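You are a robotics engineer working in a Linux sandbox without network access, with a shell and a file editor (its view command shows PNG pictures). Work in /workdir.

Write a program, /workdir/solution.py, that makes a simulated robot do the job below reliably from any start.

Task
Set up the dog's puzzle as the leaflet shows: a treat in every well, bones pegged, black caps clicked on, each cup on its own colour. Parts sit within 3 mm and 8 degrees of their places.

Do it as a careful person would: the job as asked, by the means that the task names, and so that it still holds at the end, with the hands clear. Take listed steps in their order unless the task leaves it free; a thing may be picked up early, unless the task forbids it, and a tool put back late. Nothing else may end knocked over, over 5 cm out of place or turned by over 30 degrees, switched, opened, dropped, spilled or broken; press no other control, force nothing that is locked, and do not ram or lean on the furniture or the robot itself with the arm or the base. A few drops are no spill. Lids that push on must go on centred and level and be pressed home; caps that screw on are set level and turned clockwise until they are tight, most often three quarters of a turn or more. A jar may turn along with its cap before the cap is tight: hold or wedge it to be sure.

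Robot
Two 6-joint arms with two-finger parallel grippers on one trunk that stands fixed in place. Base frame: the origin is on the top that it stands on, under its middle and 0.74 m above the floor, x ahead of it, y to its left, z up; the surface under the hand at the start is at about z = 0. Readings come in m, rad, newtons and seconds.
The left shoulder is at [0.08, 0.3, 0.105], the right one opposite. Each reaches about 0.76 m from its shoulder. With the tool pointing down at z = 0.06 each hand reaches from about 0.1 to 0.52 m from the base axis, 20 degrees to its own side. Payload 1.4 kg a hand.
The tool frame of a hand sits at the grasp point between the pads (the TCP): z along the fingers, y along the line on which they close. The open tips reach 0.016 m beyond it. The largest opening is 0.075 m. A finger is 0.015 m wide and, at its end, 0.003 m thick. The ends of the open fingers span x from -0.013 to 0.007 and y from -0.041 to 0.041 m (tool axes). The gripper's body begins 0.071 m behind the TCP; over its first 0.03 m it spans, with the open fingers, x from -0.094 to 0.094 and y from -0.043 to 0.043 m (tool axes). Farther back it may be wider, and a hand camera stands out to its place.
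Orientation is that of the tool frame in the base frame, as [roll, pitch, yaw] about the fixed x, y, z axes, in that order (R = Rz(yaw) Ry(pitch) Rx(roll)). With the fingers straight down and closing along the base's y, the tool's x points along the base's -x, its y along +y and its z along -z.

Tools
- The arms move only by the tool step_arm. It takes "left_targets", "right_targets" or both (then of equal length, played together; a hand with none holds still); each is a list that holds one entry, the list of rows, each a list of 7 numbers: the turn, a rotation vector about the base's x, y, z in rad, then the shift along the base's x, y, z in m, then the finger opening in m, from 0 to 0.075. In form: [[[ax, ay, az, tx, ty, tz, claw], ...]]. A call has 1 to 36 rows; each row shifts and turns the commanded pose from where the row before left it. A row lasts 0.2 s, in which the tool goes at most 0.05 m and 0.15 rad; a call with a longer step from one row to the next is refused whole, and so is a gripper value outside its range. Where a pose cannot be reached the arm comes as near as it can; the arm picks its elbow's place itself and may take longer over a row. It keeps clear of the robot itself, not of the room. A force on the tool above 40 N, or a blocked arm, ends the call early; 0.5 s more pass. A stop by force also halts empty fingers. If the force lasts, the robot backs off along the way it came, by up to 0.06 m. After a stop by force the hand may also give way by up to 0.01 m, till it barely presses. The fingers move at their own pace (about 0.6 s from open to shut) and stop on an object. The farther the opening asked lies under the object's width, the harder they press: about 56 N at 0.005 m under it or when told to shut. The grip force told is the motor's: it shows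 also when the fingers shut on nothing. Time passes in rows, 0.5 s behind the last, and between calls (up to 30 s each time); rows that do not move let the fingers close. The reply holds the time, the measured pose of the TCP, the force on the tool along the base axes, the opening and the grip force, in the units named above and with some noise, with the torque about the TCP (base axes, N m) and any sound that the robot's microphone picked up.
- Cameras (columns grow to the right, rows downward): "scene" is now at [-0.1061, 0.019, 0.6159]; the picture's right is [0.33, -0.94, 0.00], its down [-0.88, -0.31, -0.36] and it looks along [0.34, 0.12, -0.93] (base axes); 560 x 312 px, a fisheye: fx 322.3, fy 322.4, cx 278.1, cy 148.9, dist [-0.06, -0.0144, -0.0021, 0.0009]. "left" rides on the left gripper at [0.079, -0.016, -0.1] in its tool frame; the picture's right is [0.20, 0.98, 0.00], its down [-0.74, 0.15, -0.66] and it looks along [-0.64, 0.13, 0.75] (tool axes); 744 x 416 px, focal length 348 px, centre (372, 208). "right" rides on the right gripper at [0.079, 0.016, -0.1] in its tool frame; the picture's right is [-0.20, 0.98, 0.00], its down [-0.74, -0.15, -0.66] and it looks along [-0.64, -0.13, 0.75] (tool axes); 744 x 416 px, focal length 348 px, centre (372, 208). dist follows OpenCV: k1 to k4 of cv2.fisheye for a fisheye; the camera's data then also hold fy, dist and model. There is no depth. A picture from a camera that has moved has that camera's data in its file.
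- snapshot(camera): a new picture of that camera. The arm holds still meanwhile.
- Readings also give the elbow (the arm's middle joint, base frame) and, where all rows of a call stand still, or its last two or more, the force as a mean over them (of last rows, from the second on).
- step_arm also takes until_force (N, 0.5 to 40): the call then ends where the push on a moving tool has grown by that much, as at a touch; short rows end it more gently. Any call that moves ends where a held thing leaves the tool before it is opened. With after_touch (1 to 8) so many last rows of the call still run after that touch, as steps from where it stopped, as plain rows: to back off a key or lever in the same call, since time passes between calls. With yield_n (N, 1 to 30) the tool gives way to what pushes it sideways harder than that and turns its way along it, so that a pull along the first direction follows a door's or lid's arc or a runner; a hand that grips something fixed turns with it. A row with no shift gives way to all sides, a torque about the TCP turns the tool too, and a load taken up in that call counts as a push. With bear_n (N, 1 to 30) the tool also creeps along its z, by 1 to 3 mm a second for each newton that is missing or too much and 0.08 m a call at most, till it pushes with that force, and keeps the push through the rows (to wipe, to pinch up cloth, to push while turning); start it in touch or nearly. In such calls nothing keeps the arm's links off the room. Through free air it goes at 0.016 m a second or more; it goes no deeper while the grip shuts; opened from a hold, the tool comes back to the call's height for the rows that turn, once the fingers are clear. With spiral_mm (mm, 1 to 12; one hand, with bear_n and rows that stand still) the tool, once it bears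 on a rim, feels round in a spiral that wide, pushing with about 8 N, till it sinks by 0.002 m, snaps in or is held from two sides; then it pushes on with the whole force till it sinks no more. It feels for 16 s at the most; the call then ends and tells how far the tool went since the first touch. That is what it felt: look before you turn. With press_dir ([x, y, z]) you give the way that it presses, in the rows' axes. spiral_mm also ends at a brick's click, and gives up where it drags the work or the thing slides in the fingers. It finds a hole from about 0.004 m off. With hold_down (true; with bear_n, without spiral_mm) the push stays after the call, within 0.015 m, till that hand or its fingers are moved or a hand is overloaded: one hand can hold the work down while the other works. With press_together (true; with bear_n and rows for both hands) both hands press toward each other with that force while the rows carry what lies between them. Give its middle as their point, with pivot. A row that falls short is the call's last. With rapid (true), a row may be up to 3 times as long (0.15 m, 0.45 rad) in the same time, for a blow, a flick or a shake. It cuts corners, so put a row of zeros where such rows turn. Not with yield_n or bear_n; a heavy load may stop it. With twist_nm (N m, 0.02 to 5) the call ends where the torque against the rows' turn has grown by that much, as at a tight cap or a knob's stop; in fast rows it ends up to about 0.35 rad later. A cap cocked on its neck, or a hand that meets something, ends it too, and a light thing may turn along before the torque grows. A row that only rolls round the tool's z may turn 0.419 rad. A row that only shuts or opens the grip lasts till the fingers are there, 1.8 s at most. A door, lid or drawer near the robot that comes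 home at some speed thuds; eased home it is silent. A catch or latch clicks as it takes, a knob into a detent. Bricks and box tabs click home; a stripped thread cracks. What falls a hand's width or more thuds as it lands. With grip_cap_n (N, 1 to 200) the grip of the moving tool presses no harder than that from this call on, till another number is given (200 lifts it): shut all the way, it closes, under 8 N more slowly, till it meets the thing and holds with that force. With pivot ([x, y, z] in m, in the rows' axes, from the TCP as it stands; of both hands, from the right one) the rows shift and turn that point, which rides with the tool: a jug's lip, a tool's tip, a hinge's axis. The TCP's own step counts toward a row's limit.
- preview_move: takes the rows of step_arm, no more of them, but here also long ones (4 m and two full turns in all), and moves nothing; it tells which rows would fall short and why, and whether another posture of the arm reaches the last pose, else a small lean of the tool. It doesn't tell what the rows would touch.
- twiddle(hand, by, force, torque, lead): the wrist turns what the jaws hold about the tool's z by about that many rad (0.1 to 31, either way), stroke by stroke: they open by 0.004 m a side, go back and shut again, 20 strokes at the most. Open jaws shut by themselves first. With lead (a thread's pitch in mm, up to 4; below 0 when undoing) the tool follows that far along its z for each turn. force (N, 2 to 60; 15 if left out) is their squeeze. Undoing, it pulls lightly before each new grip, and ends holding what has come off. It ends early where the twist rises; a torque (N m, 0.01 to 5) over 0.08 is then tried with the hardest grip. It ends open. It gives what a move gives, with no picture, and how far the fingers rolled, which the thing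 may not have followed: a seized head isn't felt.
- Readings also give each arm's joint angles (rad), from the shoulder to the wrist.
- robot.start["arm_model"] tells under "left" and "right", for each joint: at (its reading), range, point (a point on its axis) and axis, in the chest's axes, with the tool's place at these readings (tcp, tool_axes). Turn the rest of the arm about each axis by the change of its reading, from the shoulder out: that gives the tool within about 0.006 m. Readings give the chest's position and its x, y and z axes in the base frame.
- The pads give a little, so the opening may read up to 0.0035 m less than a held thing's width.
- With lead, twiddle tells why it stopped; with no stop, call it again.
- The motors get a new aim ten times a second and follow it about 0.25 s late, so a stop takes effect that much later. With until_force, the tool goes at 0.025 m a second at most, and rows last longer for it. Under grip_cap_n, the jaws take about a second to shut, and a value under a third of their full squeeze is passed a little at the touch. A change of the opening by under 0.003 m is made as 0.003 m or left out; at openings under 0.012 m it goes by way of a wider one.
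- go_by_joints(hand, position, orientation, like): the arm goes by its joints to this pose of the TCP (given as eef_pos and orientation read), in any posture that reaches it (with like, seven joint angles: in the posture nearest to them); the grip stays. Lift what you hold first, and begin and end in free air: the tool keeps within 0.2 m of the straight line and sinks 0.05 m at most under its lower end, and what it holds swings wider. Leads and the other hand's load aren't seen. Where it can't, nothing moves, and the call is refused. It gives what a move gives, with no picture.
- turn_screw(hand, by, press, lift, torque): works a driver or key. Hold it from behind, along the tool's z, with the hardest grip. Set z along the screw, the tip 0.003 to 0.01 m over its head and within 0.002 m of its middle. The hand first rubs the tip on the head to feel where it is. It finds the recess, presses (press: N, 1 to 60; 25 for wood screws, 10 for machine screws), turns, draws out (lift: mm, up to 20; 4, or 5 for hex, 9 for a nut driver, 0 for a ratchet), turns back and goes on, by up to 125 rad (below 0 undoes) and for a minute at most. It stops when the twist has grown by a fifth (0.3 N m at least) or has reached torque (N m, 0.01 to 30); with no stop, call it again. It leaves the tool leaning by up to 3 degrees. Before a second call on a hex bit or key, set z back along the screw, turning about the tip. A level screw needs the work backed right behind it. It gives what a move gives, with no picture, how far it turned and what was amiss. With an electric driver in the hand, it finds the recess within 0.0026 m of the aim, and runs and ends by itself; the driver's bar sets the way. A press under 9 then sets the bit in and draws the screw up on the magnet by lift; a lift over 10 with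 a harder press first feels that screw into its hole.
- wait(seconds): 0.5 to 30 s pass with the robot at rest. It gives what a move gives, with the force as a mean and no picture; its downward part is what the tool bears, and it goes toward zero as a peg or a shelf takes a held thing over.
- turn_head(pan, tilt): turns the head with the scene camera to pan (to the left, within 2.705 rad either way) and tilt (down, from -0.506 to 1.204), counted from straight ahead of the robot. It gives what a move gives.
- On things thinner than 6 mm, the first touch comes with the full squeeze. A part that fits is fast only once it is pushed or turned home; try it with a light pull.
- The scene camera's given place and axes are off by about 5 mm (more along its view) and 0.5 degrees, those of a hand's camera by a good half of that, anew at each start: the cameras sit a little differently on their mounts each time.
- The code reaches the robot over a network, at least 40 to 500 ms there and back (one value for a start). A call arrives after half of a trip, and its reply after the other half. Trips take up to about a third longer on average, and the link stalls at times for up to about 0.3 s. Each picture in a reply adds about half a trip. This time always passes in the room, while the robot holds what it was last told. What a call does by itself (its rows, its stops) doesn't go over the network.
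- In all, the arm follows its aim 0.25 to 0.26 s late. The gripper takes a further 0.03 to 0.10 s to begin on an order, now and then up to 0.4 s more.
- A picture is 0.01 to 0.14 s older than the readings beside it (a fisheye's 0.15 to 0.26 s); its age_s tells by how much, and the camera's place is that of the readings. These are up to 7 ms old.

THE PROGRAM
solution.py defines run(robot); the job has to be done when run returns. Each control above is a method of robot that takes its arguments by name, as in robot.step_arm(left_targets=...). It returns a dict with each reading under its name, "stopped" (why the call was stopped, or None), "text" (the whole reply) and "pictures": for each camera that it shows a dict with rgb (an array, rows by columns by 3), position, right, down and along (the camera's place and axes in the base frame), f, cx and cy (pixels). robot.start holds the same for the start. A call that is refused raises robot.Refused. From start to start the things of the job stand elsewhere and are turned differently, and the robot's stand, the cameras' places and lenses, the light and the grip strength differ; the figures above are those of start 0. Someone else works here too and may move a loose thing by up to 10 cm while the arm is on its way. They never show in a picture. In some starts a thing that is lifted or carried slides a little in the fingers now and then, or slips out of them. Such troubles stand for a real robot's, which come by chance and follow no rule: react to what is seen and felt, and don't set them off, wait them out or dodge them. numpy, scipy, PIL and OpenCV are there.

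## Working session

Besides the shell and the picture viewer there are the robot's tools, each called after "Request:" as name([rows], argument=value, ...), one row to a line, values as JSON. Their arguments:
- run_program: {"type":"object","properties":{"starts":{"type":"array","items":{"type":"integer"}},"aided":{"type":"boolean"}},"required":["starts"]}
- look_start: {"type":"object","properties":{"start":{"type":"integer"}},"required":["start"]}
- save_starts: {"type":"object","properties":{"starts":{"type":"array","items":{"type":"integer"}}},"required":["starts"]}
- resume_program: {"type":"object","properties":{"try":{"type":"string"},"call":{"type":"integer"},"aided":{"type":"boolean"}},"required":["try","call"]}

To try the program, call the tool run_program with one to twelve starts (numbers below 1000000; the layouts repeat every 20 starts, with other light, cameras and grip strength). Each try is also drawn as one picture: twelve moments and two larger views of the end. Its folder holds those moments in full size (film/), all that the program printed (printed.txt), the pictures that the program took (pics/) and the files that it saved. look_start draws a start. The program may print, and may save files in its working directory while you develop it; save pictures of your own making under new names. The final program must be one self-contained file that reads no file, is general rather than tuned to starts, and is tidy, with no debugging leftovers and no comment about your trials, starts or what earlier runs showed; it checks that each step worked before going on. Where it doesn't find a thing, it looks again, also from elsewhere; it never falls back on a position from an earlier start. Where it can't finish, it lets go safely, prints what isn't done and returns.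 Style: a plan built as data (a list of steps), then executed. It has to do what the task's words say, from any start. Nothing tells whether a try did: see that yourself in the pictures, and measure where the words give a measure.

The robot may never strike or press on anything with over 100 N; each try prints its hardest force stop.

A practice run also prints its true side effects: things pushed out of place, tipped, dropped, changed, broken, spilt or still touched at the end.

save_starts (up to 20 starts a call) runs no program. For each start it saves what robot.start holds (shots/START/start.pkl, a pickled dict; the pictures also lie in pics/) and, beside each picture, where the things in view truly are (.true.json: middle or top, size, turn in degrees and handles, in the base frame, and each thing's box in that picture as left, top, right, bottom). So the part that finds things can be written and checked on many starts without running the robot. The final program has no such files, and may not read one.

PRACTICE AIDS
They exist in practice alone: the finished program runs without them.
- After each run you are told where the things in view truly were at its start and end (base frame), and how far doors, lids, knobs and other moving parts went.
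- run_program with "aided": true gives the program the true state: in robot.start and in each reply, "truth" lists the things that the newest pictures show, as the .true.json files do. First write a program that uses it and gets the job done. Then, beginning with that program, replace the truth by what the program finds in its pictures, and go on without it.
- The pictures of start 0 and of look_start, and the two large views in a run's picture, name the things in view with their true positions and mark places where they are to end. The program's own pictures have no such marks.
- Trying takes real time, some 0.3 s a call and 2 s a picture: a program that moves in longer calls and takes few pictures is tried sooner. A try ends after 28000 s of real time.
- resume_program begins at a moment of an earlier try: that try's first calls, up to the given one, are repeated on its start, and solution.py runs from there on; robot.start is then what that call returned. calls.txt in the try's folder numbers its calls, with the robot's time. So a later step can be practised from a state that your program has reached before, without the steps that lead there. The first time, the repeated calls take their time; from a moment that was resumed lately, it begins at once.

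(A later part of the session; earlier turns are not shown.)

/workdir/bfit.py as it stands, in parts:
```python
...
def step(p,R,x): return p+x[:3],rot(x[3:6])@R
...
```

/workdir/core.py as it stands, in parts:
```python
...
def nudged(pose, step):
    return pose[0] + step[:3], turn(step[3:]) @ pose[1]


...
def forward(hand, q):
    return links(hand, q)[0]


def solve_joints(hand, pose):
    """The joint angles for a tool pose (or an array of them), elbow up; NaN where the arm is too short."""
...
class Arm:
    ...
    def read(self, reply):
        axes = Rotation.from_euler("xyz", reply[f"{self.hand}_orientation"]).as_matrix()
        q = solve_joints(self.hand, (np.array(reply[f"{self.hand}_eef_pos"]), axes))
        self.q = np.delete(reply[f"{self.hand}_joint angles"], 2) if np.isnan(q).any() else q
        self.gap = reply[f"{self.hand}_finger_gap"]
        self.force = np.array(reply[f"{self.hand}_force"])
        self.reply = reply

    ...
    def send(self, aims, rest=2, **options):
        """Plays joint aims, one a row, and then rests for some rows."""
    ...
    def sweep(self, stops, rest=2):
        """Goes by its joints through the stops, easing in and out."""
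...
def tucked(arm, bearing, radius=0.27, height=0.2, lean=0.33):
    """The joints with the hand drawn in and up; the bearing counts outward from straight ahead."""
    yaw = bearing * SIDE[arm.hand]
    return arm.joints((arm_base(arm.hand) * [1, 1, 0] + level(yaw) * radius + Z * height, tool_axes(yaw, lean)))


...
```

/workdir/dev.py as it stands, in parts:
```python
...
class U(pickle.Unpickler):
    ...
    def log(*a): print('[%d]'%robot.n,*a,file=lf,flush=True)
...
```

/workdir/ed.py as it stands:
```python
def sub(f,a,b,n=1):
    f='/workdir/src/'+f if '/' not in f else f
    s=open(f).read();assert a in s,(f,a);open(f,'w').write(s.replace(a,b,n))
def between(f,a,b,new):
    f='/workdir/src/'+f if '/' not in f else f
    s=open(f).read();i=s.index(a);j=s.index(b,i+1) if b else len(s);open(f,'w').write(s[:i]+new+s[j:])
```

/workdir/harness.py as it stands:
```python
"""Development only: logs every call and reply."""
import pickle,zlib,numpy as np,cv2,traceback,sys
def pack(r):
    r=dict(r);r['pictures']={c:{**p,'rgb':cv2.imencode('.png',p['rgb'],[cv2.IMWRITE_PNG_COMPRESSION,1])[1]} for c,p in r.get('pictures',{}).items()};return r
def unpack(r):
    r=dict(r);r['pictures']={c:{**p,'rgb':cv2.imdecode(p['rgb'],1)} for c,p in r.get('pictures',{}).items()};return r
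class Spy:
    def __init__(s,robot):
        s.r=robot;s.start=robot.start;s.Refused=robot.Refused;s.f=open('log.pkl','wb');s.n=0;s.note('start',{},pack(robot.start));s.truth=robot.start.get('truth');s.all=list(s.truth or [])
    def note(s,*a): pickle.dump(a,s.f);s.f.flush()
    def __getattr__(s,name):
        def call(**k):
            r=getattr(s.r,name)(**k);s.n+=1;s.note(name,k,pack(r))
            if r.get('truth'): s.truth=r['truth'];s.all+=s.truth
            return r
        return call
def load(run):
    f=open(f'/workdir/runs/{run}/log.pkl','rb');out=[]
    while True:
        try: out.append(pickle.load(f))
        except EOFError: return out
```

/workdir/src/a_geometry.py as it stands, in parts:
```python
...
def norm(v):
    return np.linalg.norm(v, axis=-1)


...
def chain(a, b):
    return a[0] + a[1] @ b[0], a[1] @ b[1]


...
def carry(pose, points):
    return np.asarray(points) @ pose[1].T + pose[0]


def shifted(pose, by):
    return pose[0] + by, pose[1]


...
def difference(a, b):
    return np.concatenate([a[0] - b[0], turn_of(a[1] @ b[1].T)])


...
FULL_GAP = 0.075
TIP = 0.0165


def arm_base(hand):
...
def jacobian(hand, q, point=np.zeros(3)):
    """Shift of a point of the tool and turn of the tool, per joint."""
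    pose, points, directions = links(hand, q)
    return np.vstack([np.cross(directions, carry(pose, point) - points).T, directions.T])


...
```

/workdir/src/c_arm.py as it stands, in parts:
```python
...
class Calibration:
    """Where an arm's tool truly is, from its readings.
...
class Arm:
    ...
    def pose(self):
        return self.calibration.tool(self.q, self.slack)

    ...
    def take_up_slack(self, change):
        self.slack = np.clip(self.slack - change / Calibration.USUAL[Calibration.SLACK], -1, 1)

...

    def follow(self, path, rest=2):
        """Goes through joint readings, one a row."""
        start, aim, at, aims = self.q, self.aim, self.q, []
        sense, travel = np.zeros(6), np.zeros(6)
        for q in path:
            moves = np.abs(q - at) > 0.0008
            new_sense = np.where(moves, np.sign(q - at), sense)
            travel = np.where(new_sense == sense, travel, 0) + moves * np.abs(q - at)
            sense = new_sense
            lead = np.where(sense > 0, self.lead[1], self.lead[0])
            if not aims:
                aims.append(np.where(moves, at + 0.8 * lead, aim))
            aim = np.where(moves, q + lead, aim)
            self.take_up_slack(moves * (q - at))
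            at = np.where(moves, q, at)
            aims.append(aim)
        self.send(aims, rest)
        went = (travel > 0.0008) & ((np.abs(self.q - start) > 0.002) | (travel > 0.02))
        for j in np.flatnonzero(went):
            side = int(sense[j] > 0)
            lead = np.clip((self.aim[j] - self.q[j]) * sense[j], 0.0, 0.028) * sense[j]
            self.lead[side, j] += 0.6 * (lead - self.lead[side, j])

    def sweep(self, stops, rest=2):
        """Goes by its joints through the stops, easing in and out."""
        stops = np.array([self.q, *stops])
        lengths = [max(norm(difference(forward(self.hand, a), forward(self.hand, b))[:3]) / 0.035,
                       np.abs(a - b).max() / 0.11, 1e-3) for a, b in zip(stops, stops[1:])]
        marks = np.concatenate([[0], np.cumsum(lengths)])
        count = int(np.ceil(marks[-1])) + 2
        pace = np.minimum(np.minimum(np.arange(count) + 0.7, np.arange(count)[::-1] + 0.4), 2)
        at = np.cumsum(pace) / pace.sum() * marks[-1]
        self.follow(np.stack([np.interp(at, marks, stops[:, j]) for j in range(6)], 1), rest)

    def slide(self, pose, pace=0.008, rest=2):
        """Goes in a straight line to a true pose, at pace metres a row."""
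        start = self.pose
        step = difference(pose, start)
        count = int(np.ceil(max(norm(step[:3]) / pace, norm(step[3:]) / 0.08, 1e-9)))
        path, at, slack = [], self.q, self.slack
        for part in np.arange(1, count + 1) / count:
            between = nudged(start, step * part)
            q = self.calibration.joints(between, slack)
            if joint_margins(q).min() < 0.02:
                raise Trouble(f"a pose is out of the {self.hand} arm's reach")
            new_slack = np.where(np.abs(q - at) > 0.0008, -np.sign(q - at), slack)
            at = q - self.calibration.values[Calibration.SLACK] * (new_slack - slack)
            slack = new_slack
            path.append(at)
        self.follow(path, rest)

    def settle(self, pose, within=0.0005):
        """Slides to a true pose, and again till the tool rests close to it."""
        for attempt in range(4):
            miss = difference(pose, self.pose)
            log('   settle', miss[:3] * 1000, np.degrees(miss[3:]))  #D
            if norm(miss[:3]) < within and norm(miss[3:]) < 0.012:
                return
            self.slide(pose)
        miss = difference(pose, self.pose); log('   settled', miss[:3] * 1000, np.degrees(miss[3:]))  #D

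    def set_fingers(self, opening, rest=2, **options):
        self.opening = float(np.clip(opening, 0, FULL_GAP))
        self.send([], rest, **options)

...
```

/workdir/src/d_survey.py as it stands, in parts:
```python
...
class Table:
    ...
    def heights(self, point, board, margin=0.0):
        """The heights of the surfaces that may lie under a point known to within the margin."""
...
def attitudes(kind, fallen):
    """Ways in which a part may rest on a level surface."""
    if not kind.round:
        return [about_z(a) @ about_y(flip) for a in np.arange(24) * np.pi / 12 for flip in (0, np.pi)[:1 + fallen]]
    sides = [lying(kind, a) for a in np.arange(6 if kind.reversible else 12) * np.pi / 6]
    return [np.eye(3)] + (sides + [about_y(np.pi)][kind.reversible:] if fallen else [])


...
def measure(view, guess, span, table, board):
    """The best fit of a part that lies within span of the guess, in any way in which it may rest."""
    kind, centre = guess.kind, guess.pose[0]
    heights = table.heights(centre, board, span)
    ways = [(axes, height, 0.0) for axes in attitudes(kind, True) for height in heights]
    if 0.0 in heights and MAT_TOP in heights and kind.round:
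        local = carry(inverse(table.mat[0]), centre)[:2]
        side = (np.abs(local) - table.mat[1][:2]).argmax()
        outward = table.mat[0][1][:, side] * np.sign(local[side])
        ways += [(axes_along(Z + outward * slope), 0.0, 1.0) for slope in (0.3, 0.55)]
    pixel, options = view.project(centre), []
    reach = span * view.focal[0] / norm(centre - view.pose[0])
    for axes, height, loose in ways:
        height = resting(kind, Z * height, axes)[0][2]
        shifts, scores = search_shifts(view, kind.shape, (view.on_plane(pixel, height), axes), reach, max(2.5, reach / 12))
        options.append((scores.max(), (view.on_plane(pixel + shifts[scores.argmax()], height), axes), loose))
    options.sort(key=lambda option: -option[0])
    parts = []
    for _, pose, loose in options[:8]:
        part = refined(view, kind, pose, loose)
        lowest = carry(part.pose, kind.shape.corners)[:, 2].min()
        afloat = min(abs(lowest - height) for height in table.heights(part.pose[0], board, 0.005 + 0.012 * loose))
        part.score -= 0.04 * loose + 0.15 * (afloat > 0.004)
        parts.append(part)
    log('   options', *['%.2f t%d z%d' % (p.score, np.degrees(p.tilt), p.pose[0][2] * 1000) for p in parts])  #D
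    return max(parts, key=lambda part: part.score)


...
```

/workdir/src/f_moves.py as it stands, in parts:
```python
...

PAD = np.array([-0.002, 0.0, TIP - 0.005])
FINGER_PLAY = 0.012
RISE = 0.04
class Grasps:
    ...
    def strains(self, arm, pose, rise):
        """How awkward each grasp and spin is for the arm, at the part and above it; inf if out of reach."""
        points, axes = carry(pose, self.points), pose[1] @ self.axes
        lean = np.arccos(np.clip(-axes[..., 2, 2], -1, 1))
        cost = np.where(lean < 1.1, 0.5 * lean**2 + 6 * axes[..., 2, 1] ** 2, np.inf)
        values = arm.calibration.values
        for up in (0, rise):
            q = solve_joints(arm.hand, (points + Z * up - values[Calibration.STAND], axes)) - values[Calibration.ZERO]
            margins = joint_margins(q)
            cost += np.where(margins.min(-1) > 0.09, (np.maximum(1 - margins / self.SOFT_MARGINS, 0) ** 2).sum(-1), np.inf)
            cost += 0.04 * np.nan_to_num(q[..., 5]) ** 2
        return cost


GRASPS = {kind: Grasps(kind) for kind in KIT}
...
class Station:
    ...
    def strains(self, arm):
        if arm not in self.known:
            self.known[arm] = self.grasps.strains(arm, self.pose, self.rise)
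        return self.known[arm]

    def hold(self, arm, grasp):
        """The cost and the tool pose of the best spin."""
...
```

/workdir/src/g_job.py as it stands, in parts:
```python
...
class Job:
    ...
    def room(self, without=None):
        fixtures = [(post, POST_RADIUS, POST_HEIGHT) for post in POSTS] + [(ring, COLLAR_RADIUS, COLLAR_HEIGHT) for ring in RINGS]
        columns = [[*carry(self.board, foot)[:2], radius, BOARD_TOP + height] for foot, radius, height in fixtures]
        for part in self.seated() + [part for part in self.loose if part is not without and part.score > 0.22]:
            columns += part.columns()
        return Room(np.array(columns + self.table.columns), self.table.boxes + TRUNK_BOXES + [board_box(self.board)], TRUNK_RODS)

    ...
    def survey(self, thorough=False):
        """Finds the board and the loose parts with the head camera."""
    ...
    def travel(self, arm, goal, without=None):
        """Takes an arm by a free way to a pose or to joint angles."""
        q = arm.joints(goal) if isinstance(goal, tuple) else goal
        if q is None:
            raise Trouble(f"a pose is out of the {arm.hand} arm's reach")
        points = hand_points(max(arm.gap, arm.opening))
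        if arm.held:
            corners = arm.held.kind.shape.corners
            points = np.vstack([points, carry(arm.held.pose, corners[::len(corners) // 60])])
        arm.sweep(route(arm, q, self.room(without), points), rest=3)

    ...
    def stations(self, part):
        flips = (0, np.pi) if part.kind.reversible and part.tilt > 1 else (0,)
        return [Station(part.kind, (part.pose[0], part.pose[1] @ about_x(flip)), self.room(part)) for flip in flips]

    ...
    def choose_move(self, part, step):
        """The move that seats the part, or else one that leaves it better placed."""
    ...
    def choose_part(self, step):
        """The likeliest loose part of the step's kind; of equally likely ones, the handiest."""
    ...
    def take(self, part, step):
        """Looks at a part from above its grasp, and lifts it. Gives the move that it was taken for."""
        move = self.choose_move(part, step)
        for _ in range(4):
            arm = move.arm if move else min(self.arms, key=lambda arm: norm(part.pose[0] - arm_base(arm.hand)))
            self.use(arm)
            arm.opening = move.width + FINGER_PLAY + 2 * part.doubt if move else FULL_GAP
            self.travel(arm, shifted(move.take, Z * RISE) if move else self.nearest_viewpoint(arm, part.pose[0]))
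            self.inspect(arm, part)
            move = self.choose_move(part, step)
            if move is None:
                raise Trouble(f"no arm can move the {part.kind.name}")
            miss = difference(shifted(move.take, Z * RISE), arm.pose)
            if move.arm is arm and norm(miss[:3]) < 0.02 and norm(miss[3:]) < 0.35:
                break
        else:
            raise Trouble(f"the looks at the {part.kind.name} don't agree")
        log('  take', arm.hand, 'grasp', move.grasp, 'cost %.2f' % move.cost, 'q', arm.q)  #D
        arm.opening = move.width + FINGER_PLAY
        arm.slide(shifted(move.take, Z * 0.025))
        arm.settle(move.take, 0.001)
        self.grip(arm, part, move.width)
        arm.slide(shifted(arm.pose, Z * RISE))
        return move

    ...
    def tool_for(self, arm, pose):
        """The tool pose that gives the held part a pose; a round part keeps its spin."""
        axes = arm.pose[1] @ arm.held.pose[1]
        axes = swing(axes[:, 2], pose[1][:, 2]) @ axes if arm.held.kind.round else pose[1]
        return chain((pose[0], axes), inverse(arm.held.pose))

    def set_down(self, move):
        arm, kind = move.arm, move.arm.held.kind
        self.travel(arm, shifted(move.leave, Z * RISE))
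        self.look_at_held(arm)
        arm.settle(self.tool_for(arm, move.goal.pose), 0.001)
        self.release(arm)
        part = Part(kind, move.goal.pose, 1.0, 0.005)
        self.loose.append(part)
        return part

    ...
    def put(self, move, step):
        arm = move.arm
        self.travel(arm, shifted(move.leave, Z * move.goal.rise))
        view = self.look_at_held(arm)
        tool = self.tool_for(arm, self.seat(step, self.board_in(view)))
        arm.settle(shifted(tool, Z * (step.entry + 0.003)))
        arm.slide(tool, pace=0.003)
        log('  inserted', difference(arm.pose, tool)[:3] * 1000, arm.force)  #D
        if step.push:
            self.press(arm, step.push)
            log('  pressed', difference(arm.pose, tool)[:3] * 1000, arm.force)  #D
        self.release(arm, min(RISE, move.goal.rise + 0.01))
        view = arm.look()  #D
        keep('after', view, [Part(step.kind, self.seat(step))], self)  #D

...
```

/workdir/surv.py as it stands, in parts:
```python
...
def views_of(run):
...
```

View /workdir/v/b.png

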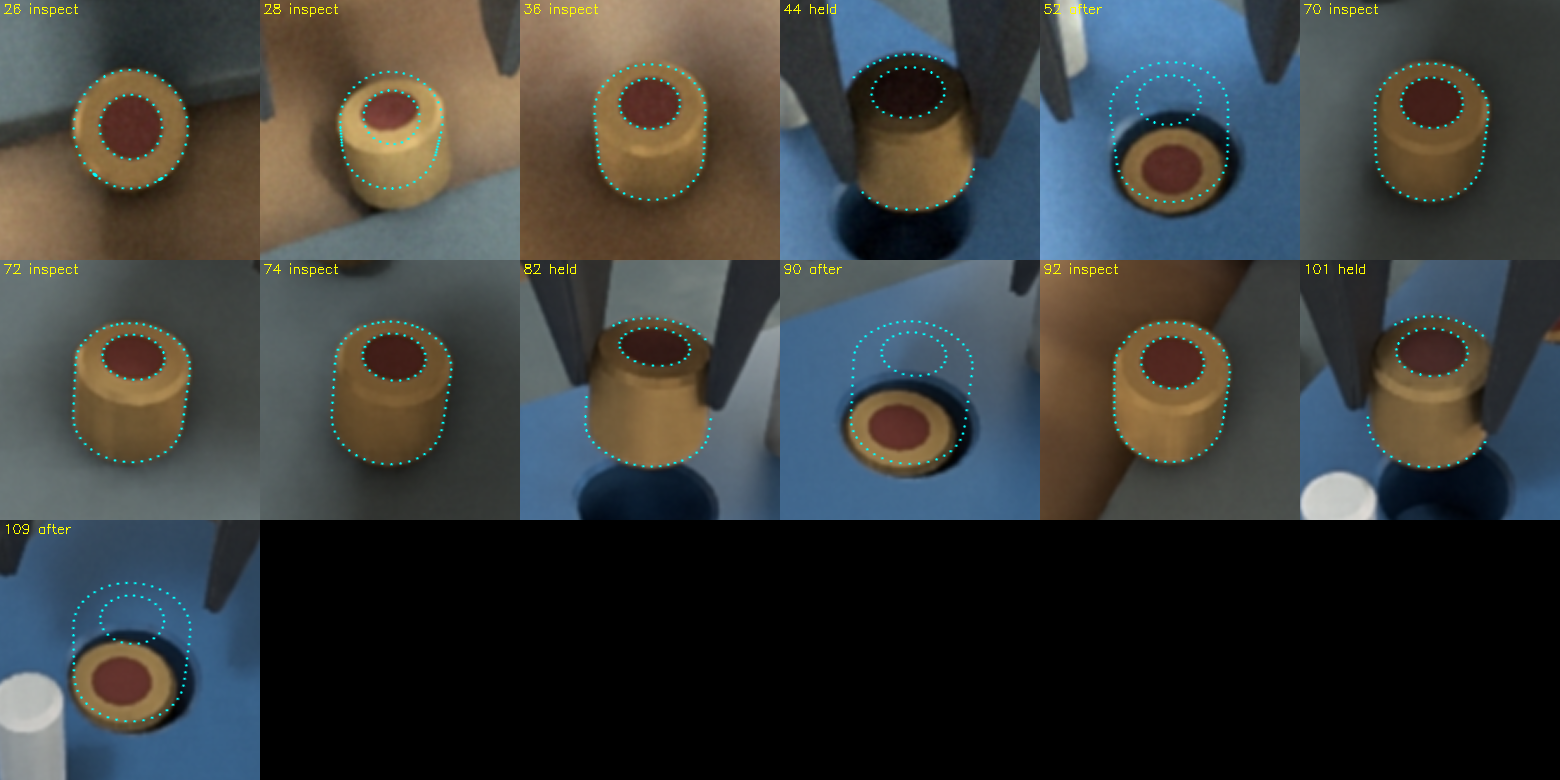

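```bash
cd /workdir && cat > jd.py <<'E'
from dev import *
from harness import load
def track(run,hand):
    L=load(run);r0=L[0][2]
    def rq(r): return solve_joints(hand,(np.array(r[f'{hand}_eef_pos']),Rotation.from_euler('xyz',r[f'{hand}_orientation']).as_matrix()))
    q=rq(r0);cmd=forward(hand,q);out=[]
    for n,(name,k,r) in enumerate(L):
        if name=='step_arm' and f'{hand}_targets' in k:
            for row in k[f'{hand}_targets'][0]: cmd=nudged(cmd,np.array(row[3:6]+row[:3]))
            out.append((n,solve_joints(hand,cmd),rq(r),np.delete(r[f'{hand}_joint angles'],2),r))
    return out
if __name__=='__main__':
  T=track(sys.argv[1],sys.argv[2])
  for a,b in zip(T,T[1:]):
    if int(sys.argv[3])<=b[0]<=int(sys.argv[4]): print(b[0],' | '.join('%6.1f %6.1f %5.1f'%tuple(1000*np.array([b[1][j]-a[1][j],b[2][j]-a[2][j],b[1][j]-b[2][j]])) for j in range(5)))
E
python3 jd.py 011_start0 left 75 108; python3 jd.py 011_start0 right 37 50
```

```text
75   27.0   28.0   7.8 |   32.9   12.9   3.5 |   57.6   60.1  17.2 |  -52.3  -39.8 -12.2 |   23.9   19.4  21.6
76   -0.0    4.6   3.2 |   28.5   30.6   1.3 |   84.4   84.4  17.1 | -116.9 -115.3 -13.8 |    2.8    7.9  16.5
77  -23.8   -9.8 -10.7 |  -22.0   -1.8 -18.9 |    0.0    0.4  16.7 |   -2.3   -2.5 -13.6 |  -45.4  -14.9 -14.0
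78   -0.0   -3.1  -7.6 |   -0.0   -6.3 -12.6 |  -39.4   -1.7 -21.1 |   -0.7   -1.1 -13.2 |   43.4    9.8  19.6
79    0.0   -1.2  -6.4 |    0.0   -0.8 -11.8 |    0.0   -7.8 -13.3 |    0.0   -1.4 -11.8 |    0.0    3.6  16.1
80    0.0   -1.4  -5.0 |  -40.0  -41.0 -10.8 | -146.4 -133.9 -25.8 |  201.9  167.1  23.0 |    0.0   -0.2  16.3
81  251.5  238.9   7.6 | 1038.3 1009.1  18.4 | -1134.2 -1133.6 -26.5 |   53.1   52.7  23.3 | -204.0 -205.3  17.6
83    2.3    4.4   5.5 |    2.5    2.7  18.2 |   86.1   39.1  20.6 |  -84.0  -43.3 -17.4 |    0.0    8.3   9.4
84  -23.9  -10.2  -8.2 |    3.8   10.0  12.0 |    1.9   -1.0  23.5 |   -2.6    1.2 -21.2 |  -38.2  -16.1 -12.8
85   22.6    5.6   8.8 |  -29.8   -4.1 -13.6 |   -0.0    4.7  18.8 |    0.0   -4.4 -16.9 |   39.5    5.1  21.6
86    1.4    0.9   9.3 |   -0.9    0.8 -15.3 |    0.0    0.3  18.5 |   -0.7    1.0 -18.6 |    2.1    2.2  21.5
87    0.0    2.3   7.0 |    0.0   -1.2 -14.1 |   20.9   16.6  22.8 |  -22.8  -20.7 -20.7 |    0.8    9.5  12.8
88    0.0    0.8   6.2 |    0.0    0.1 -14.1 |    0.0    0.3  22.5 |    0.0   -0.4 -20.4 |    0.0    1.6  11.2
89   -0.0   -1.2   7.4 |   -1.5    2.8 -18.4 | -145.6 -115.0  -8.1 |  140.2  111.0   8.8 |    0.0   -2.0  13.2
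91 -1145.3 -1131.5  -6.4 | -691.1 -687.7 -21.7 |  977.4  951.6  17.7 |  -53.4  -61.7  17.2 |  -35.0  -17.5  -4.3
93   32.5   23.6   2.5 |  -13.9  -19.6 -16.0 |   64.5   68.0  14.1 |  -85.4  -51.4 -16.8 |  -24.4  -11.2 -17.5
94  -20.5   -5.0 -13.1 |   66.7   39.0  11.7 |   72.6   74.6  12.2 | -105.4 -111.4 -10.8 |   -1.1   -2.1 -16.5
95   -3.4   -2.7 -13.8 |  -32.8   -1.2 -19.9 |  -33.4   -3.8 -17.4 |   34.3    9.2  14.3 |   -0.9   -0.5 -16.9
96   -1.8   -4.8 -10.7 |    0.0    0.0 -20.0 |   -1.5   -1.4 -17.5 |  -30.2   -0.6 -15.3 |   -0.0   -2.2 -14.7
97   22.8    6.3   5.7 |   -0.0    1.2 -21.1 |    0.0   -2.0 -15.5 |    0.0    0.7 -16.0 |   27.3    4.2   8.4
98    0.0    2.9   2.8 |    0.0   -2.3 -18.8 |    0.0   -1.1 -14.4 |    0.0   -2.8 -13.2 |    0.0    1.3   7.1
99    0.0    0.4   2.4 |  -43.9  -50.4 -12.4 | -126.2 -119.6 -21.1 |  197.7  172.0  12.5 |    0.0   -0.9   8.0
100 1021.8 1016.8   7.4 |  740.8  710.3  18.2 | -908.6 -915.5 -14.2 |  213.2  212.8  12.9 | -121.1  -95.0 -18.2
102   12.3    9.1  10.6 |    6.5    9.5  15.2 |   69.2   30.7  24.3 |  -65.7  -30.5 -22.2 |   44.4    8.9  17.3
103    2.5    2.1  11.0 |   -0.0    1.5  13.7 |    6.3    8.4  22.3 |   -5.2   -9.5 -17.9 |    5.8    4.9  18.3
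104    1.2    2.4   9.7 |  -32.2   -3.6 -14.9 |    1.3   11.2  12.3 |   32.6   -0.9  15.7 |    2.9    6.0  15.2
105   -0.0    1.9   7.8 |   -0.0    1.5 -16.4 |  -39.9  -13.0 -14.5 |    0.0    3.7  12.0 |  -38.3   -8.6 -14.4
106  -27.4  -13.5  -6.1 |    0.0   -2.3 -14.1 |   55.9   25.8  15.6 |  -55.0  -28.6 -14.4 |   37.6    5.6  17.6
107    0.0    0.0  -6.1 |    0.0    2.5 -16.5 |    0.0   -4.2  19.8 |    0.0    4.0 -18.4 |    0.0    6.3  11.3
108   -0.0   -1.1  -5.0 |   -0.5    1.2 -18.3 | -133.9 -101.9 -12.3 |  129.6  101.6   9.5 |    0.0    0.4  10.9
37  -24.1  -13.7 -13.2 |   45.1    1.4  31.6 |   52.2   59.0   3.4 |  -51.3  -56.9  -7.4 |  -45.7  -20.4 -16.5
38   -2.7   -5.4 -10.4 |   13.9   19.1  26.4 |   74.6   68.6   9.4 |  -87.7  -83.9 -11.2 |   -1.3   -5.8 -12.0
39   21.3    6.4   4.4 |    2.4   -0.2  29.0 |    2.6    8.7   3.3 |   -0.9   -8.4  -3.7 |   30.8    4.1  14.7
40    0.9    0.4   4.9 |    0.0    4.2  24.8 |  -28.8   -3.2 -22.2 |   28.1    6.1  18.2 |    2.2    1.9  15.0
41    0.0    0.1   4.8 |    0.0    4.9  20.0 |    0.0  -10.0 -12.2 |    0.0    8.1  10.1 |    0.0   -0.2  15.2
42    0.0   -0.7   5.6 |  -54.1   -3.2 -30.9 | -141.0 -131.8 -21.5 |  155.5  149.3  16.2 |    0.0    4.5  10.6
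43 -913.1 -914.8   7.2 | -325.2 -372.2  16.0 |  530.3  499.6   9.2 | -141.5 -117.2  -8.1 | -123.2 -100.5 -12.1
45    7.4    8.3   6.2 |   10.9    8.0  18.9 |   29.3   30.5   8.0 |  -38.1  -37.0  -9.2 |   32.5   10.6   9.9
46    0.0    1.1   5.2 |   -0.0    2.0  16.9 |    0.0    3.3   4.7 |   -1.0   -3.6  -6.6 |  -30.0   -4.6 -15.6
47    0.0    0.3   4.9 |  -45.0   -2.9 -25.2 |  -29.4   -1.8 -22.9 |   27.2    7.4  13.2 |   -1.8   -0.6 -16.8
48  -23.7   -7.3 -11.5 |   -1.6   -1.5 -25.4 |    0.0    0.6 -23.4 |  -26.1   -1.7 -11.2 |    0.0   -3.4 -13.4
49    0.0   -1.1 -10.5 |   50.9    3.2  22.3 |   47.7   20.6   3.6 |  -22.8  -24.2  -9.8 |   25.6    4.4   7.9
50    0.0    0.4 -10.9 |    0.0    0.2  22.1 |    0.0    2.6   1.0 |    0.0   -2.0  -7.8 |    0.0    0.6   7.3
```

```bash
cd /workdir && cat > solution.py <<'E'
import sys;sys.path.insert(0,'/workdir')
import dev
from core import *
def main(job):
    a=job.arms[0];rob=job.robot
    a.sweep([tucked(a,-.3,.36,.14,.3)]);q0=a.q
    def show(t): print(t,'%.1f'%a.reply['time'],' | '.join('%6.1f %5.1f'%(1000*(a.q[j]-q0[j]),1000*(a.aim[j]-a.q[j])) for j in range(6)))
    def waits(n,s=.5):
        for i in range(n): a.read(rob.wait(seconds=s));show('wait')
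    show('start');waits(3);waits(2,3)
    d=np.ones(6)*.001
    a.send([a.aim+d*k*15 for k in (1,2,3,4)],0);show('+60');waits(3);waits(1,4)
    for i in range(6): a.send([a.aim+d*2],0);show('+2')
    waits(1,4)
    for i in range(13): a.send([a.aim-d*4],0);show('-4')
    waits(2,2)
    for i in range(2):
      for s in (1,-1):
        a.send([a.aim+s*d*25,a.aim+s*d*45],0);show('%+d'%(45*s));waits(1,1);waits(1,3)
    for i in range(3):
        c=a.aim+d*(20,3,-5)[i];a.send([c+d*m*(-1)**k for k,m in enumerate(range(36,4,-3)) for _ in (0,1)]+[c],0);show('dither');waits(1,3)
def run(robot): dev.run(robot,main=main)
E
```

```text
(no output)
```

Request:
run_program(starts=[0], aided=true)

```text
start 0: the program ran to its end; ended at 113 s after 51 calls; force stops 0; side effects: none; picture: runs/012_start0/film.png
truly, at the start (base frame, m): marrow treat middle [0.111, 0.127, 0.009], turned 135.0 degrees; marrow treat middle [0.168, 0.105, 0.013], turned -76.0 degrees; marrow treat middle [0.228, 0.188, 0.018], turned -128.0 degrees; marrow treat middle [0.28, 0.215, 0.018], turned 166.0 degrees; marrow treat middle [0.515, 0.297, 0.011], turned 96.0 degrees; marrow treat middle [0.289, 0.358, 0.018], turned -173.0 degrees; marrow treat middle [0.422, 0.375, 0.011], turned 178.0 degrees; marrow treat middle [0.29, 0.266, 0.018], turned -47.0 degrees; green puzzle cup middle [0.45, 0.17, 0.03], turned -90.0 degrees; red puzzle cup middle [0.381, 0.22, 0.03], turned 21.0 degrees; yellow puzzle cup middle [0.488, 0.018, 0.03], turned 1.0 degrees; purple puzzle cup middle [0.365, 0.371, 0.027], turned 114.0 degrees; bone paddle middle [0.455, -0.28, 0.021], turned -90.0 degrees; lock peg middle [0.426, -0.021, 0.028], turned 149.0 degrees; bone paddle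 middle [0.37, -0.28, 0.021], turned -90.0 degrees; lock peg middle [0.286, -0.375, 0.028], turned -60.0 degrees
truly, at the end (base frame, m): marrow treat middle [0.111, 0.127, 0.009], turned 135.0 degrees; marrow treat middle [0.168, 0.105, 0.013], turned -76.0 degrees; marrow treat middle [0.228, 0.188, 0.018], turned -128.0 degrees; marrow treat middle [0.28, 0.215, 0.018], turned 166.0 degrees; marrow treat middle [0.515, 0.297, 0.011], turned 96.0 degrees; marrow treat middle [0.289, 0.358, 0.018], turned -173.0 degrees; marrow treat middle [0.422, 0.375, 0.011], turned 178.0 degrees; marrow treat middle [0.29, 0.266, 0.018], turned -47.0 degrees; green puzzle cup middle [0.45, 0.17, 0.03], turned -90.0 degrees; red puzzle cup middle [0.381, 0.22, 0.03], turned 21.0 degrees; yellow puzzle cup middle [0.488, 0.018, 0.03], turned 1.0 degrees; purple puzzle cup middle [0.365, 0.371, 0.027], turned 114.0 degrees; bone paddle middle [0.455, -0.28, 0.021], turned -90.0 degrees; lock peg middle [0.426, -0.021, 0.028], turned 149.0 degrees; bone paddle middle [0.37, -0.28, 0.021], turned -90.0 degrees; lock peg middle [0.286, -0.375, 0.028], turned -60.0 degrees
9.0 -14.8 |   69.4 -13.3 |   45.4 -14.1
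-4 44.9   51.8  -8.9 |   27.8 -19.3 |   81.3 -21.8 |   27.2 -17.0 |   68.4 -16.3 |   39.2 -12.0
-4 45.9   51.7 -12.8 |   26.5 -22.0 |   75.0 -19.5 |   23.5 -17.4 |   66.2 -18.2 |   36.1 -12.9
-4 47.0   43.0  -8.1 |   26.1 -25.7 |   67.8 -16.4 |   20.6 -18.4 |   60.7 -16.6 |   31.4 -12.2
-4 48.0   42.0 -11.1 |   27.3 -30.9 |   64.3 -16.8 |   19.4 -21.2 |   55.2 -15.1 |   23.5  -8.3
-4 49.1   35.7  -8.8 |   17.7 -25.2 |   61.5 -18.1 |   10.8 -16.6 |   53.0 -16.9 |   25.1 -13.9
wait 52.0   35.5  -8.6 |   16.4 -23.9 |   59.4 -15.9 |    8.1 -13.9 |   50.6 -14.6 |   22.9 -11.7
wait 54.8   35.2  -8.2 |   17.0 -24.5 |   56.7 -13.3 |    9.2 -15.0 |   50.6 -14.5 |   22.5 -11.3
+45 56.0   67.3   4.6 |   17.7  19.7 |   76.4  12.0 |   19.0  20.2 |   62.0  19.1 |   42.5  13.7
wait 57.8   67.8   4.1 |   23.0  14.5 |   75.6  12.8 |   25.6  13.5 |   62.8  18.3 |   44.1  12.2
wait 61.6   68.1   3.8 |   23.8  13.7 |   75.8  12.7 |   26.7  12.5 |   62.7  18.3 |   44.3  11.9
-45 62.9   32.4  -5.5 |   22.6 -30.1 |   53.3  -9.8 |   19.0 -24.9 |   53.9 -17.9 |   20.9  -9.7
wait 64.7   31.5  -4.6 |   20.2 -27.7 |   54.9 -11.4 |   15.6 -21.4 |   50.7 -14.7 |   15.1  -3.9
wait 68.5   31.5  -4.6 |   21.5 -29.0 |   50.9  -7.4 |   17.3 -23.2 |   51.2 -15.1 |   17.1  -5.9
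+45 69.7   61.8  10.1 |   22.4  15.1 |   66.5  22.0 |   25.9  13.3 |   60.0  21.1 |   38.0  18.2
wait 71.5   62.1   9.8 |   20.7  16.8 |   69.9  18.6 |   26.7  12.5 |   63.1  17.9 |   44.2  12.0
wait 75.4   62.6   9.3 |   21.6  15.9 |   70.3  18.1 |   27.3  11.8 |   63.0  18.1 |   43.8  12.4
-45 76.6   31.4  -4.4 |   21.7 -29.2 |   60.1 -16.6 |   18.2 -24.0 |   51.5 -15.4 |   23.8 -12.6
wait 78.4   30.6  -3.6 |   20.8 -28.3 |   55.1 -11.6 |   16.8 -22.7 |   46.6 -10.5 |   19.1  -7.9
wait 82.2   31.5  -4.5 |   20.2 -27.7 |   53.1  -9.6 |   17.4 -23.3 |   46.8 -10.8 |   19.9  -8.7
dither 88.7   45.8   1.1 |   15.1  -2.6 |   65.6  -2.1 |   10.5   3.6 |   55.6   0.4 |   28.1   3.1
wait 92.5   45.4   1.5 |   15.3  -2.9 |   64.9  -1.4 |   11.0   3.2 |   55.6   0.5 |   27.7   3.5
dither 98.7   50.1  -0.1 |   20.0  -4.5 |   62.7   3.7 |   22.0  -4.9 |   60.8  -1.7 |   35.3  -1.1
wait 102.5   50.2  -0.3 |   20.5  -5.0 |   61.7   4.8 |   22.6  -5.4 |   60.8  -1.8 |   35.5  -1.3
dither 108.8   49.4  -4.5 |   17.2  -6.7 |   60.9   0.6 |   14.3  -2.2 |   56.6  -2.6 |   32.6  -3.4
wait 112.6   49.4  -4.5 |   16.6  -6.1 |   60.6   0.9 |   13.3  -1.1 |   56.7  -2.6 |   32.6  -3.4
calls 51 cpu 0
```

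```bash
cd /workdir && head -30 runs/012_start0/printed.txt
```

```text
start 2.6    0.0   6.9 |    0.0 -27.5 |    0.0  23.5 |    0.0 -25.8 |    0.0  16.1 |    0.0  -8.8
wait 3.9    1.2   5.7 |    0.1 -27.6 |   -0.1  23.6 |    0.0 -25.9 |    2.4  13.7 |    1.2  -9.9
wait 5.2    1.2   5.7 |   -0.3 -27.2 |    0.8  22.7 |   -0.5 -25.4 |    1.8  14.3 |   -0.7  -8.1
wait 6.5    1.6   5.3 |   -0.6 -26.9 |    1.1  22.4 |   -0.5 -25.3 |    1.9  14.2 |   -0.4  -8.4
wait 10.3    2.1   4.8 |   -1.6 -25.9 |    2.8  20.6 |   -1.2 -24.6 |    2.0  14.0 |    0.1  -8.9
wait 14.2    2.2   4.7 |   -3.7 -23.8 |    6.2  17.2 |   -2.5 -23.4 |    1.8  14.3 |   -0.7  -8.1
+60 15.8   60.0   6.9 |   14.0  18.5 |   72.1  11.4 |   16.6  17.5 |   57.5  18.6 |   38.1  13.1
wait 17.1   59.8   7.1 |   14.9  17.6 |   71.7  11.8 |   19.3  14.9 |   57.9  18.1 |   40.9  10.3
wait 18.4   59.2   7.7 |   12.8  19.7 |   74.3   9.2 |   18.7  15.5 |   57.6  18.5 |   39.3  11.9
wait 19.8   59.6   7.4 |   12.6  19.9 |   75.0   8.5 |   18.2  15.9 |   57.7  18.4 |   39.7  11.5
wait 24.6   60.6   6.3 |   15.7  16.8 |   73.4  10.1 |   20.8  13.4 |   57.7  18.3 |   40.7  10.5
+2 25.6   60.8   8.1 |   14.5  20.0 |   75.3  10.2 |   22.2  14.0 |   59.9  18.2 |   42.0  11.2
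+2 26.6   62.9   8.0 |   14.6  21.9 |   76.4  11.1 |   22.3  15.8 |   62.7  17.4 |   46.0   9.2
+2 27.8   65.7   7.2 |   15.3  23.2 |   84.2   5.3 |   23.0  17.1 |   63.6  18.5 |   47.9   9.3
+2 28.8   68.2   6.7 |   23.3  17.1 |   82.7   8.7 |   30.5  11.6 |   65.2  18.9 |   49.4   9.8
+2 29.8   71.1   5.8 |   23.7  18.8 |   82.8  10.6 |   30.6  13.5 |   71.1  15.0 |   54.3   6.9
+2 30.8   74.9   4.0 |   26.9  17.6 |   84.1  11.3 |   31.6  14.6 |   75.3  12.8 |   57.2   6.0
wait 35.6   75.7   3.2 |   28.9  15.6 |   83.5  11.9 |   34.0  12.2 |   74.8  13.2 |   56.0   7.2
-4 36.7   74.3   0.6 |   28.2  12.2 |   84.8   6.6 |   33.4   8.8 |   74.8   9.3 |   55.6   3.6
-4 37.7   71.4  -0.5 |   28.4   8.1 |   84.9   2.5 |   33.0   5.2 |   72.6   7.4 |   54.7   0.5
-4 38.7   71.3  -4.4 |   28.8   3.7 |   84.5  -1.0 |   33.0   1.1 |   72.6   3.4 |   54.6  -3.4
-4 39.8   69.6  -6.7 |   29.2  -0.7 |   83.5  -4.0 |   33.6  -3.4 |   72.7  -0.6 |   54.9  -7.7
-4 40.8   68.8  -9.9 |   26.9  -2.4 |   85.7 -10.2 |   31.7  -5.6 |   72.6  -4.6 |   54.1 -10.9
-4 41.8   66.8 -11.9 |   27.1  -6.6 |   84.9 -13.4 |   32.1 -10.0 |   70.6  -6.6 |   54.1 -14.9
-4 42.9   62.3 -11.4 |   27.4 -10.9 |   84.7 -17.2 |   31.7 -13.5 |   71.2 -11.2 |   45.7 -10.5
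-4 43.9   57.0 -10.1 |   27.1 -14.6 |   82.5 -19.1 |   29.0 -14.8 |   69.4 -13.3 |   45.4 -14.1
-4 44.9   51.8  -8.9 |   27.8 -19.3 |   81.3 -21.8 |   27.2 -17.0 |   68.4 -16.3 |   39.2 -12.0
-4 45.9   51.7 -12.8 |   26.5 -22.0 |   75.0 -19.5 |   23.5 -17.4 |   66.2 -18.2 |   36.1 -12.9
-4 47.0   43.0  -8.1 |   26.1 -25.7 |   67.8 -16.4 |   20.6 -18.4 |   60.7 -16.6 |   31.4 -12.2
-4 48.0   42.0 -11.1 |   27.3 -30.9 |   64.3 -16.8 |   19.4 -21.2 |   55.2 -15.1 |   23.5  -8.3
```

```bash
cd /workdir && python3 - <<'E'
from ed import *
between('c_arm.py','    def follow(','    def sweep(','''    def follow(self, path):
        """Goes through joint readings, one a row, and leaves each aim where friction holds the joint best."""
        start, aim, at, aims = self.q, self.aim, self.q, []
        sense, travel = np.zeros(6), np.zeros(6)
        needed = np.ptp([start, *path], axis=0) > 0.0015
        for q in path:
            moves = needed & (np.abs(q - at) > 0.0008)
            new_sense = np.where(moves, np.sign(q - at), sense)
            travel = np.where(new_sense == sense, travel, 0) + moves * np.abs(q - at)
            sense = new_sense
            lead = np.where(sense > 0, self.lead[1], self.lead[0])
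            if not aims:
                aims.append(np.where(moves, at + 0.7 * lead, aim))
            aim = np.where(moves, q + lead, aim)
            self.take_up_slack(moves * (q - at))
            at = np.where(moves, q, at)
            aims.append(aim)
        self.send(aims + [aim] * 4 + [at + self.lead.mean(0)], rest=0)
        for j in np.flatnonzero(travel > 0.0008):
            side = int(sense[j] > 0)
            lead = np.clip((aim[j] - self.q[j]) * sense[j], 0.002, 0.032) * sense[j]
            self.lead[side, j] += 0.6 * (lead - self.lead[side, j])

''')
sub('c_arm.py','def sweep(self, stops, rest=2):','def sweep(self, stops):')
sub('c_arm.py','for j in range(6)], 1), rest)','for j in range(6)], 1))')
sub('c_arm.py','def slide(self, pose, pace=0.008, rest=2):','def slide(self, pose, pace=0.008):')
sub('c_arm.py','self.follow(path, rest)','self.follow(path)')
between('c_arm.py','    def settle(','    def set_fingers(','''    def settle(self, pose, point=PAD, within=0.0005):
        """Slides to a true pose, and trims the joints that best bring a point of the tool home."""
        weights = np.array([1, 1, 0.4, 0.05, 0.05, 0.05])
        if norm(difference(pose, self.pose) * weights) > 0.002:
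            self.slide(pose)
        for _ in range(5):
            miss = difference(chain(pose, (point, np.eye(3))), chain(self.pose, (point, np.eye(3)))) * weights
            log('   settle', miss[:3] / weights[:3] * 1000, np.degrees(miss[3:] / weights[3:]))  #D
            slopes, options = jacobian(self.hand, self.q, point) * weights[:, None], []
            for chosen in np.array(list(product((0, 1), repeat=6))):
                change = np.linalg.lstsq(slopes * chosen, miss, rcond=1e-3)[0]
                play = (self.slack + np.sign(change)) * self.calibration.values[Calibration.SLACK] * chosen
                scatter = norm(slopes.T) * chosen * (0.0016 + 0.2 * np.abs(play) + 0.1 * np.abs(change))
                options.append((norm(np.append(miss - slopes @ change, scatter)), change + play))
            left, change = min(options, key=lambda option: option[0])
            if norm(miss) < within or left > 0.9 * norm(miss):
                return
            slack, q = self.slack, self.q
            self.follow([self.q + change])
            self.slack = slack
            self.take_up_slack(np.where(np.abs(change) > 0.0015, self.q - q, 0))

''')
sub('f_moves.py','PAD = np.array([-0.002, 0.0, TIP - 0.005])\n','')
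sub('a_geometry.py','TIP = 0.0165\n','TIP = 0.0165\nPAD = np.array([-0.002, 0.0, TIP - 0.005])\n')
sub('g_job.py','self.room(without), points), rest=3)','self.room(without), points))')
sub('g_job.py','arm.settle(move.take, 0.001)','arm.settle(move.take, within=0.001)')
sub('g_job.py','arm.settle(self.tool_for(arm, move.goal.pose), 0.001)','arm.settle(self.tool_for(arm, move.goal.pose), within=0.001)')
sub('g_job.py','arm.settle(shifted(tool, Z * (step.entry + 0.003)))','arm.settle(shifted(tool, Z * (step.entry + 0.003)), carry(arm.held.pose, -Z * step.kind.half))')
# measure
sub('d_survey.py','''    heights = table.heights(centre, board, span)
    ways = [(axes, height, 0.0) for axes in attitudes(kind, True) for height in heights]
''','''    heights = table.heights(centre, board, span + kind.width / 2)
    ways = [(axes, height, 0.0) for axes in attitudes(kind, True) for height in heights]
    if guess.tilt > 0.1:
        ways.append((guess.pose[1], carry(guess.pose, kind.shape.corners)[:, 2].min(), 0.5))
''')
# hysteresis
sub('f_moves.py','''            cost += 0.04 * np.nan_to_num(q[..., 5]) ** 2
''','''            cost += 0.04 * np.nan_to_num(q[..., 5]) ** 2
        if norm(arm.pose[0] - pose[0]) < 0.08 and arm.held is None:
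            cost -= 0.4 * (np.einsum("...ij,ij", axes, arm.pose[1]) > 1 + 2 * np.cos(0.3))
''')
E
./build.sh; cat > solution.py <<'E'
import sys;sys.path.insert(0,'/workdir')
import dev
def only(plan):
    del plan[:8]
    return plan
def run(robot): dev.run(robot,only=only)
E
cat > t2.py <<'E'
from dev import *
from surv import views_of
from harness import load,unpack
class R: pass
run=sys.argv[1];r=R();r.start=load(run)[0][2];job=Job(r);V,T=views_of(run);V=iter(V)
job.head_view=lambda b:next(V)
job.survey(True)
for a in job.arms: a.q=tucked(a,2.35,.3,.21)
for s in job.plan:
    p=job.choose_part(s);m=job.choose_move(p,s)
    if m is None:
        print(s.name,p.pose[0]*1000,p.score,[(o.kind.name,o.pose[0]*1000,round(o.score,2)) for o in job.loose if o is not p and o.score>.22 and norm(o.pose[0]-p.pose[0])<.06],'clutter',min(norm(np.array(job.table.columns)[:,:2]-p.pose[0][:2])))
        src=job.stations(p)[0];print([min(src.hold(a,g)[0] for g in range(len(src.grasps.costs))) for a in job.arms],[src.strains(a).min() for a in job.arms])
    job.loose.remove(p);s.done=True
E
for r in 010_start1 007_start14 008_start5; do python3 t2.py $r; done
```

```text
cap 2 [ 140.08 -287.03    9.  ] 0.9147326 [] clutter 0.3366362486279642
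[inf, inf] [np.float64(0.24470680878285414), np.float64(0.01565639616193763)]
treat 6 [117.73 220.     9.  ] 0.6034595 [('cap', array([126.72, 198.67,  18.  ]), np.float32(0.25))] clutter 0.3264175042013307
[inf, inf] [np.float64(0.0066277998433741415), np.float64(0.12137143250184519)]
treat 2 [ 376.29 -527.46    9.  ] 0.7416298 [('treat', array([ 362.04, -572.26,    9.  ]), np.float32(0.27))] clutter 0.011720778178493946
[inf, inf] [np.float64(inf), np.float64(0.0006502580783478336)]
treat 7 [ 445.52 -488.77    9.  ] 0.5102003 [] clutter 0.009704791051821971
[inf, inf] [np.float64(inf), np.float64(0.015575446805928353)]
```

Request:
run_program(starts=[0], aided=true)

```text
start 0: the program ran to its end; ended at 1773 s after 559 calls; force stops 0; side effects: none; picture: runs/013_start0/film.png
truly, at the start (base frame, m): marrow treat middle [0.111, 0.127, 0.009], turned 135.0 degrees; marrow treat middle [0.168, 0.105, 0.013], turned -76.0 degrees; marrow treat middle [0.228, 0.188, 0.018], turned -128.0 degrees; marrow treat middle [0.28, 0.215, 0.018], turned 166.0 degrees; marrow treat middle [0.515, 0.297, 0.011], turned 96.0 degrees; marrow treat middle [0.289, 0.358, 0.018], turned -173.0 degrees; marrow treat middle [0.422, 0.375, 0.011], turned 178.0 degrees; marrow treat middle [0.29, 0.266, 0.018], turned -47.0 degrees; green puzzle cup middle [0.45, 0.17, 0.03], turned -90.0 degrees; red puzzle cup middle [0.381, 0.22, 0.03], turned 21.0 degrees; yellow puzzle cup middle [0.488, 0.018, 0.03], turned 1.0 degrees; purple puzzle cup middle [0.365, 0.371, 0.027], turned 114.0 degrees; bone paddle middle [0.455, -0.28, 0.021], turned -90.0 degrees; lock peg middle [0.426, -0.021, 0.028], turned 149.0 degrees; bone paddle middle [0.37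, -0.28, 0.021], turned -90.0 degrees; lock peg middle [0.286, -0.375, 0.028], turned -60.0 degrees
truly, at the end (base frame, m): marrow treat middle [0.111, 0.127, 0.009], turned 135.0 degrees; marrow treat middle [0.168, 0.105, 0.013], turned -77.0 degrees; marrow treat middle [0.228, 0.188, 0.018], turned -128.0 degrees; marrow treat middle [0.28, 0.215, 0.018], turned 167.0 degrees; marrow treat middle [0.515, 0.297, 0.011], turned 96.0 degrees; marrow treat middle [0.289, 0.358, 0.018], turned -173.0 degrees; marrow treat middle [0.422, 0.375, 0.011], turned 178.0 degrees; marrow treat middle [0.29, 0.266, 0.018], turned -47.0 degrees; green puzzle cup middle [0.458, 0.133, 0.029], turned -52.0 degrees; red puzzle cup middle [0.219, 0.43, 0.02], turned -128.0 degrees; yellow puzzle cup middle [0.456, -0.355, 0.029], turned -104.0 degrees; purple puzzle cup middle [0.365, 0.371, 0.027], turned 114.0 degrees; bone paddle middle [0.454, -0.278, 0.021], turned -84.0 degrees; lock peg middle [0.426, -0.021, 0.028], turned 149.0 degrees; bone paddle middle [0.348, 0.041, 0.051], turned -101.0 degrees; lock peg middle [0.313, 0.043, 0.05], turned -133.0 degrees
bone 1: the bone is not where it was seen
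bone 1: the bone is not where it was seen
bone 2: the bone is not where it was seen
bone 2: the bone is not where it was seen
bone 2: the bone is not where it was seen
cap 1: the cap is not where it was seen
cap 1: the cap is not where it was seen
cap 2: the cap is not where it was seen
cap 2: the cap is not where it was seen
cap 2: the cap is not where it was seen
peg 2: the peg is not where it was seen
peg 2: the peg is not where it was seen
peg 2: the peg is not where it was seen
purple cup: no arm can move the purple cup
purple cup: no arm can move the purple cup
purple cup: no arm can move the purple cup
yellow cup: the yellow cup doesn't come to lie handily
yellow cup: the yellow cup doesn't come to lie handily
yellow cup: the yellow cup doesn't come to lie handily
red cup: no arm can move the red cup
red cup: the red cup doesn't come to lie handily
red cup: the fingers missed the red cup
green cup: the green cup doesn't come to lie handily
green cup: no arm can move the green cup
green cup: no arm can move the green cup
calls 559 cpu 282
```

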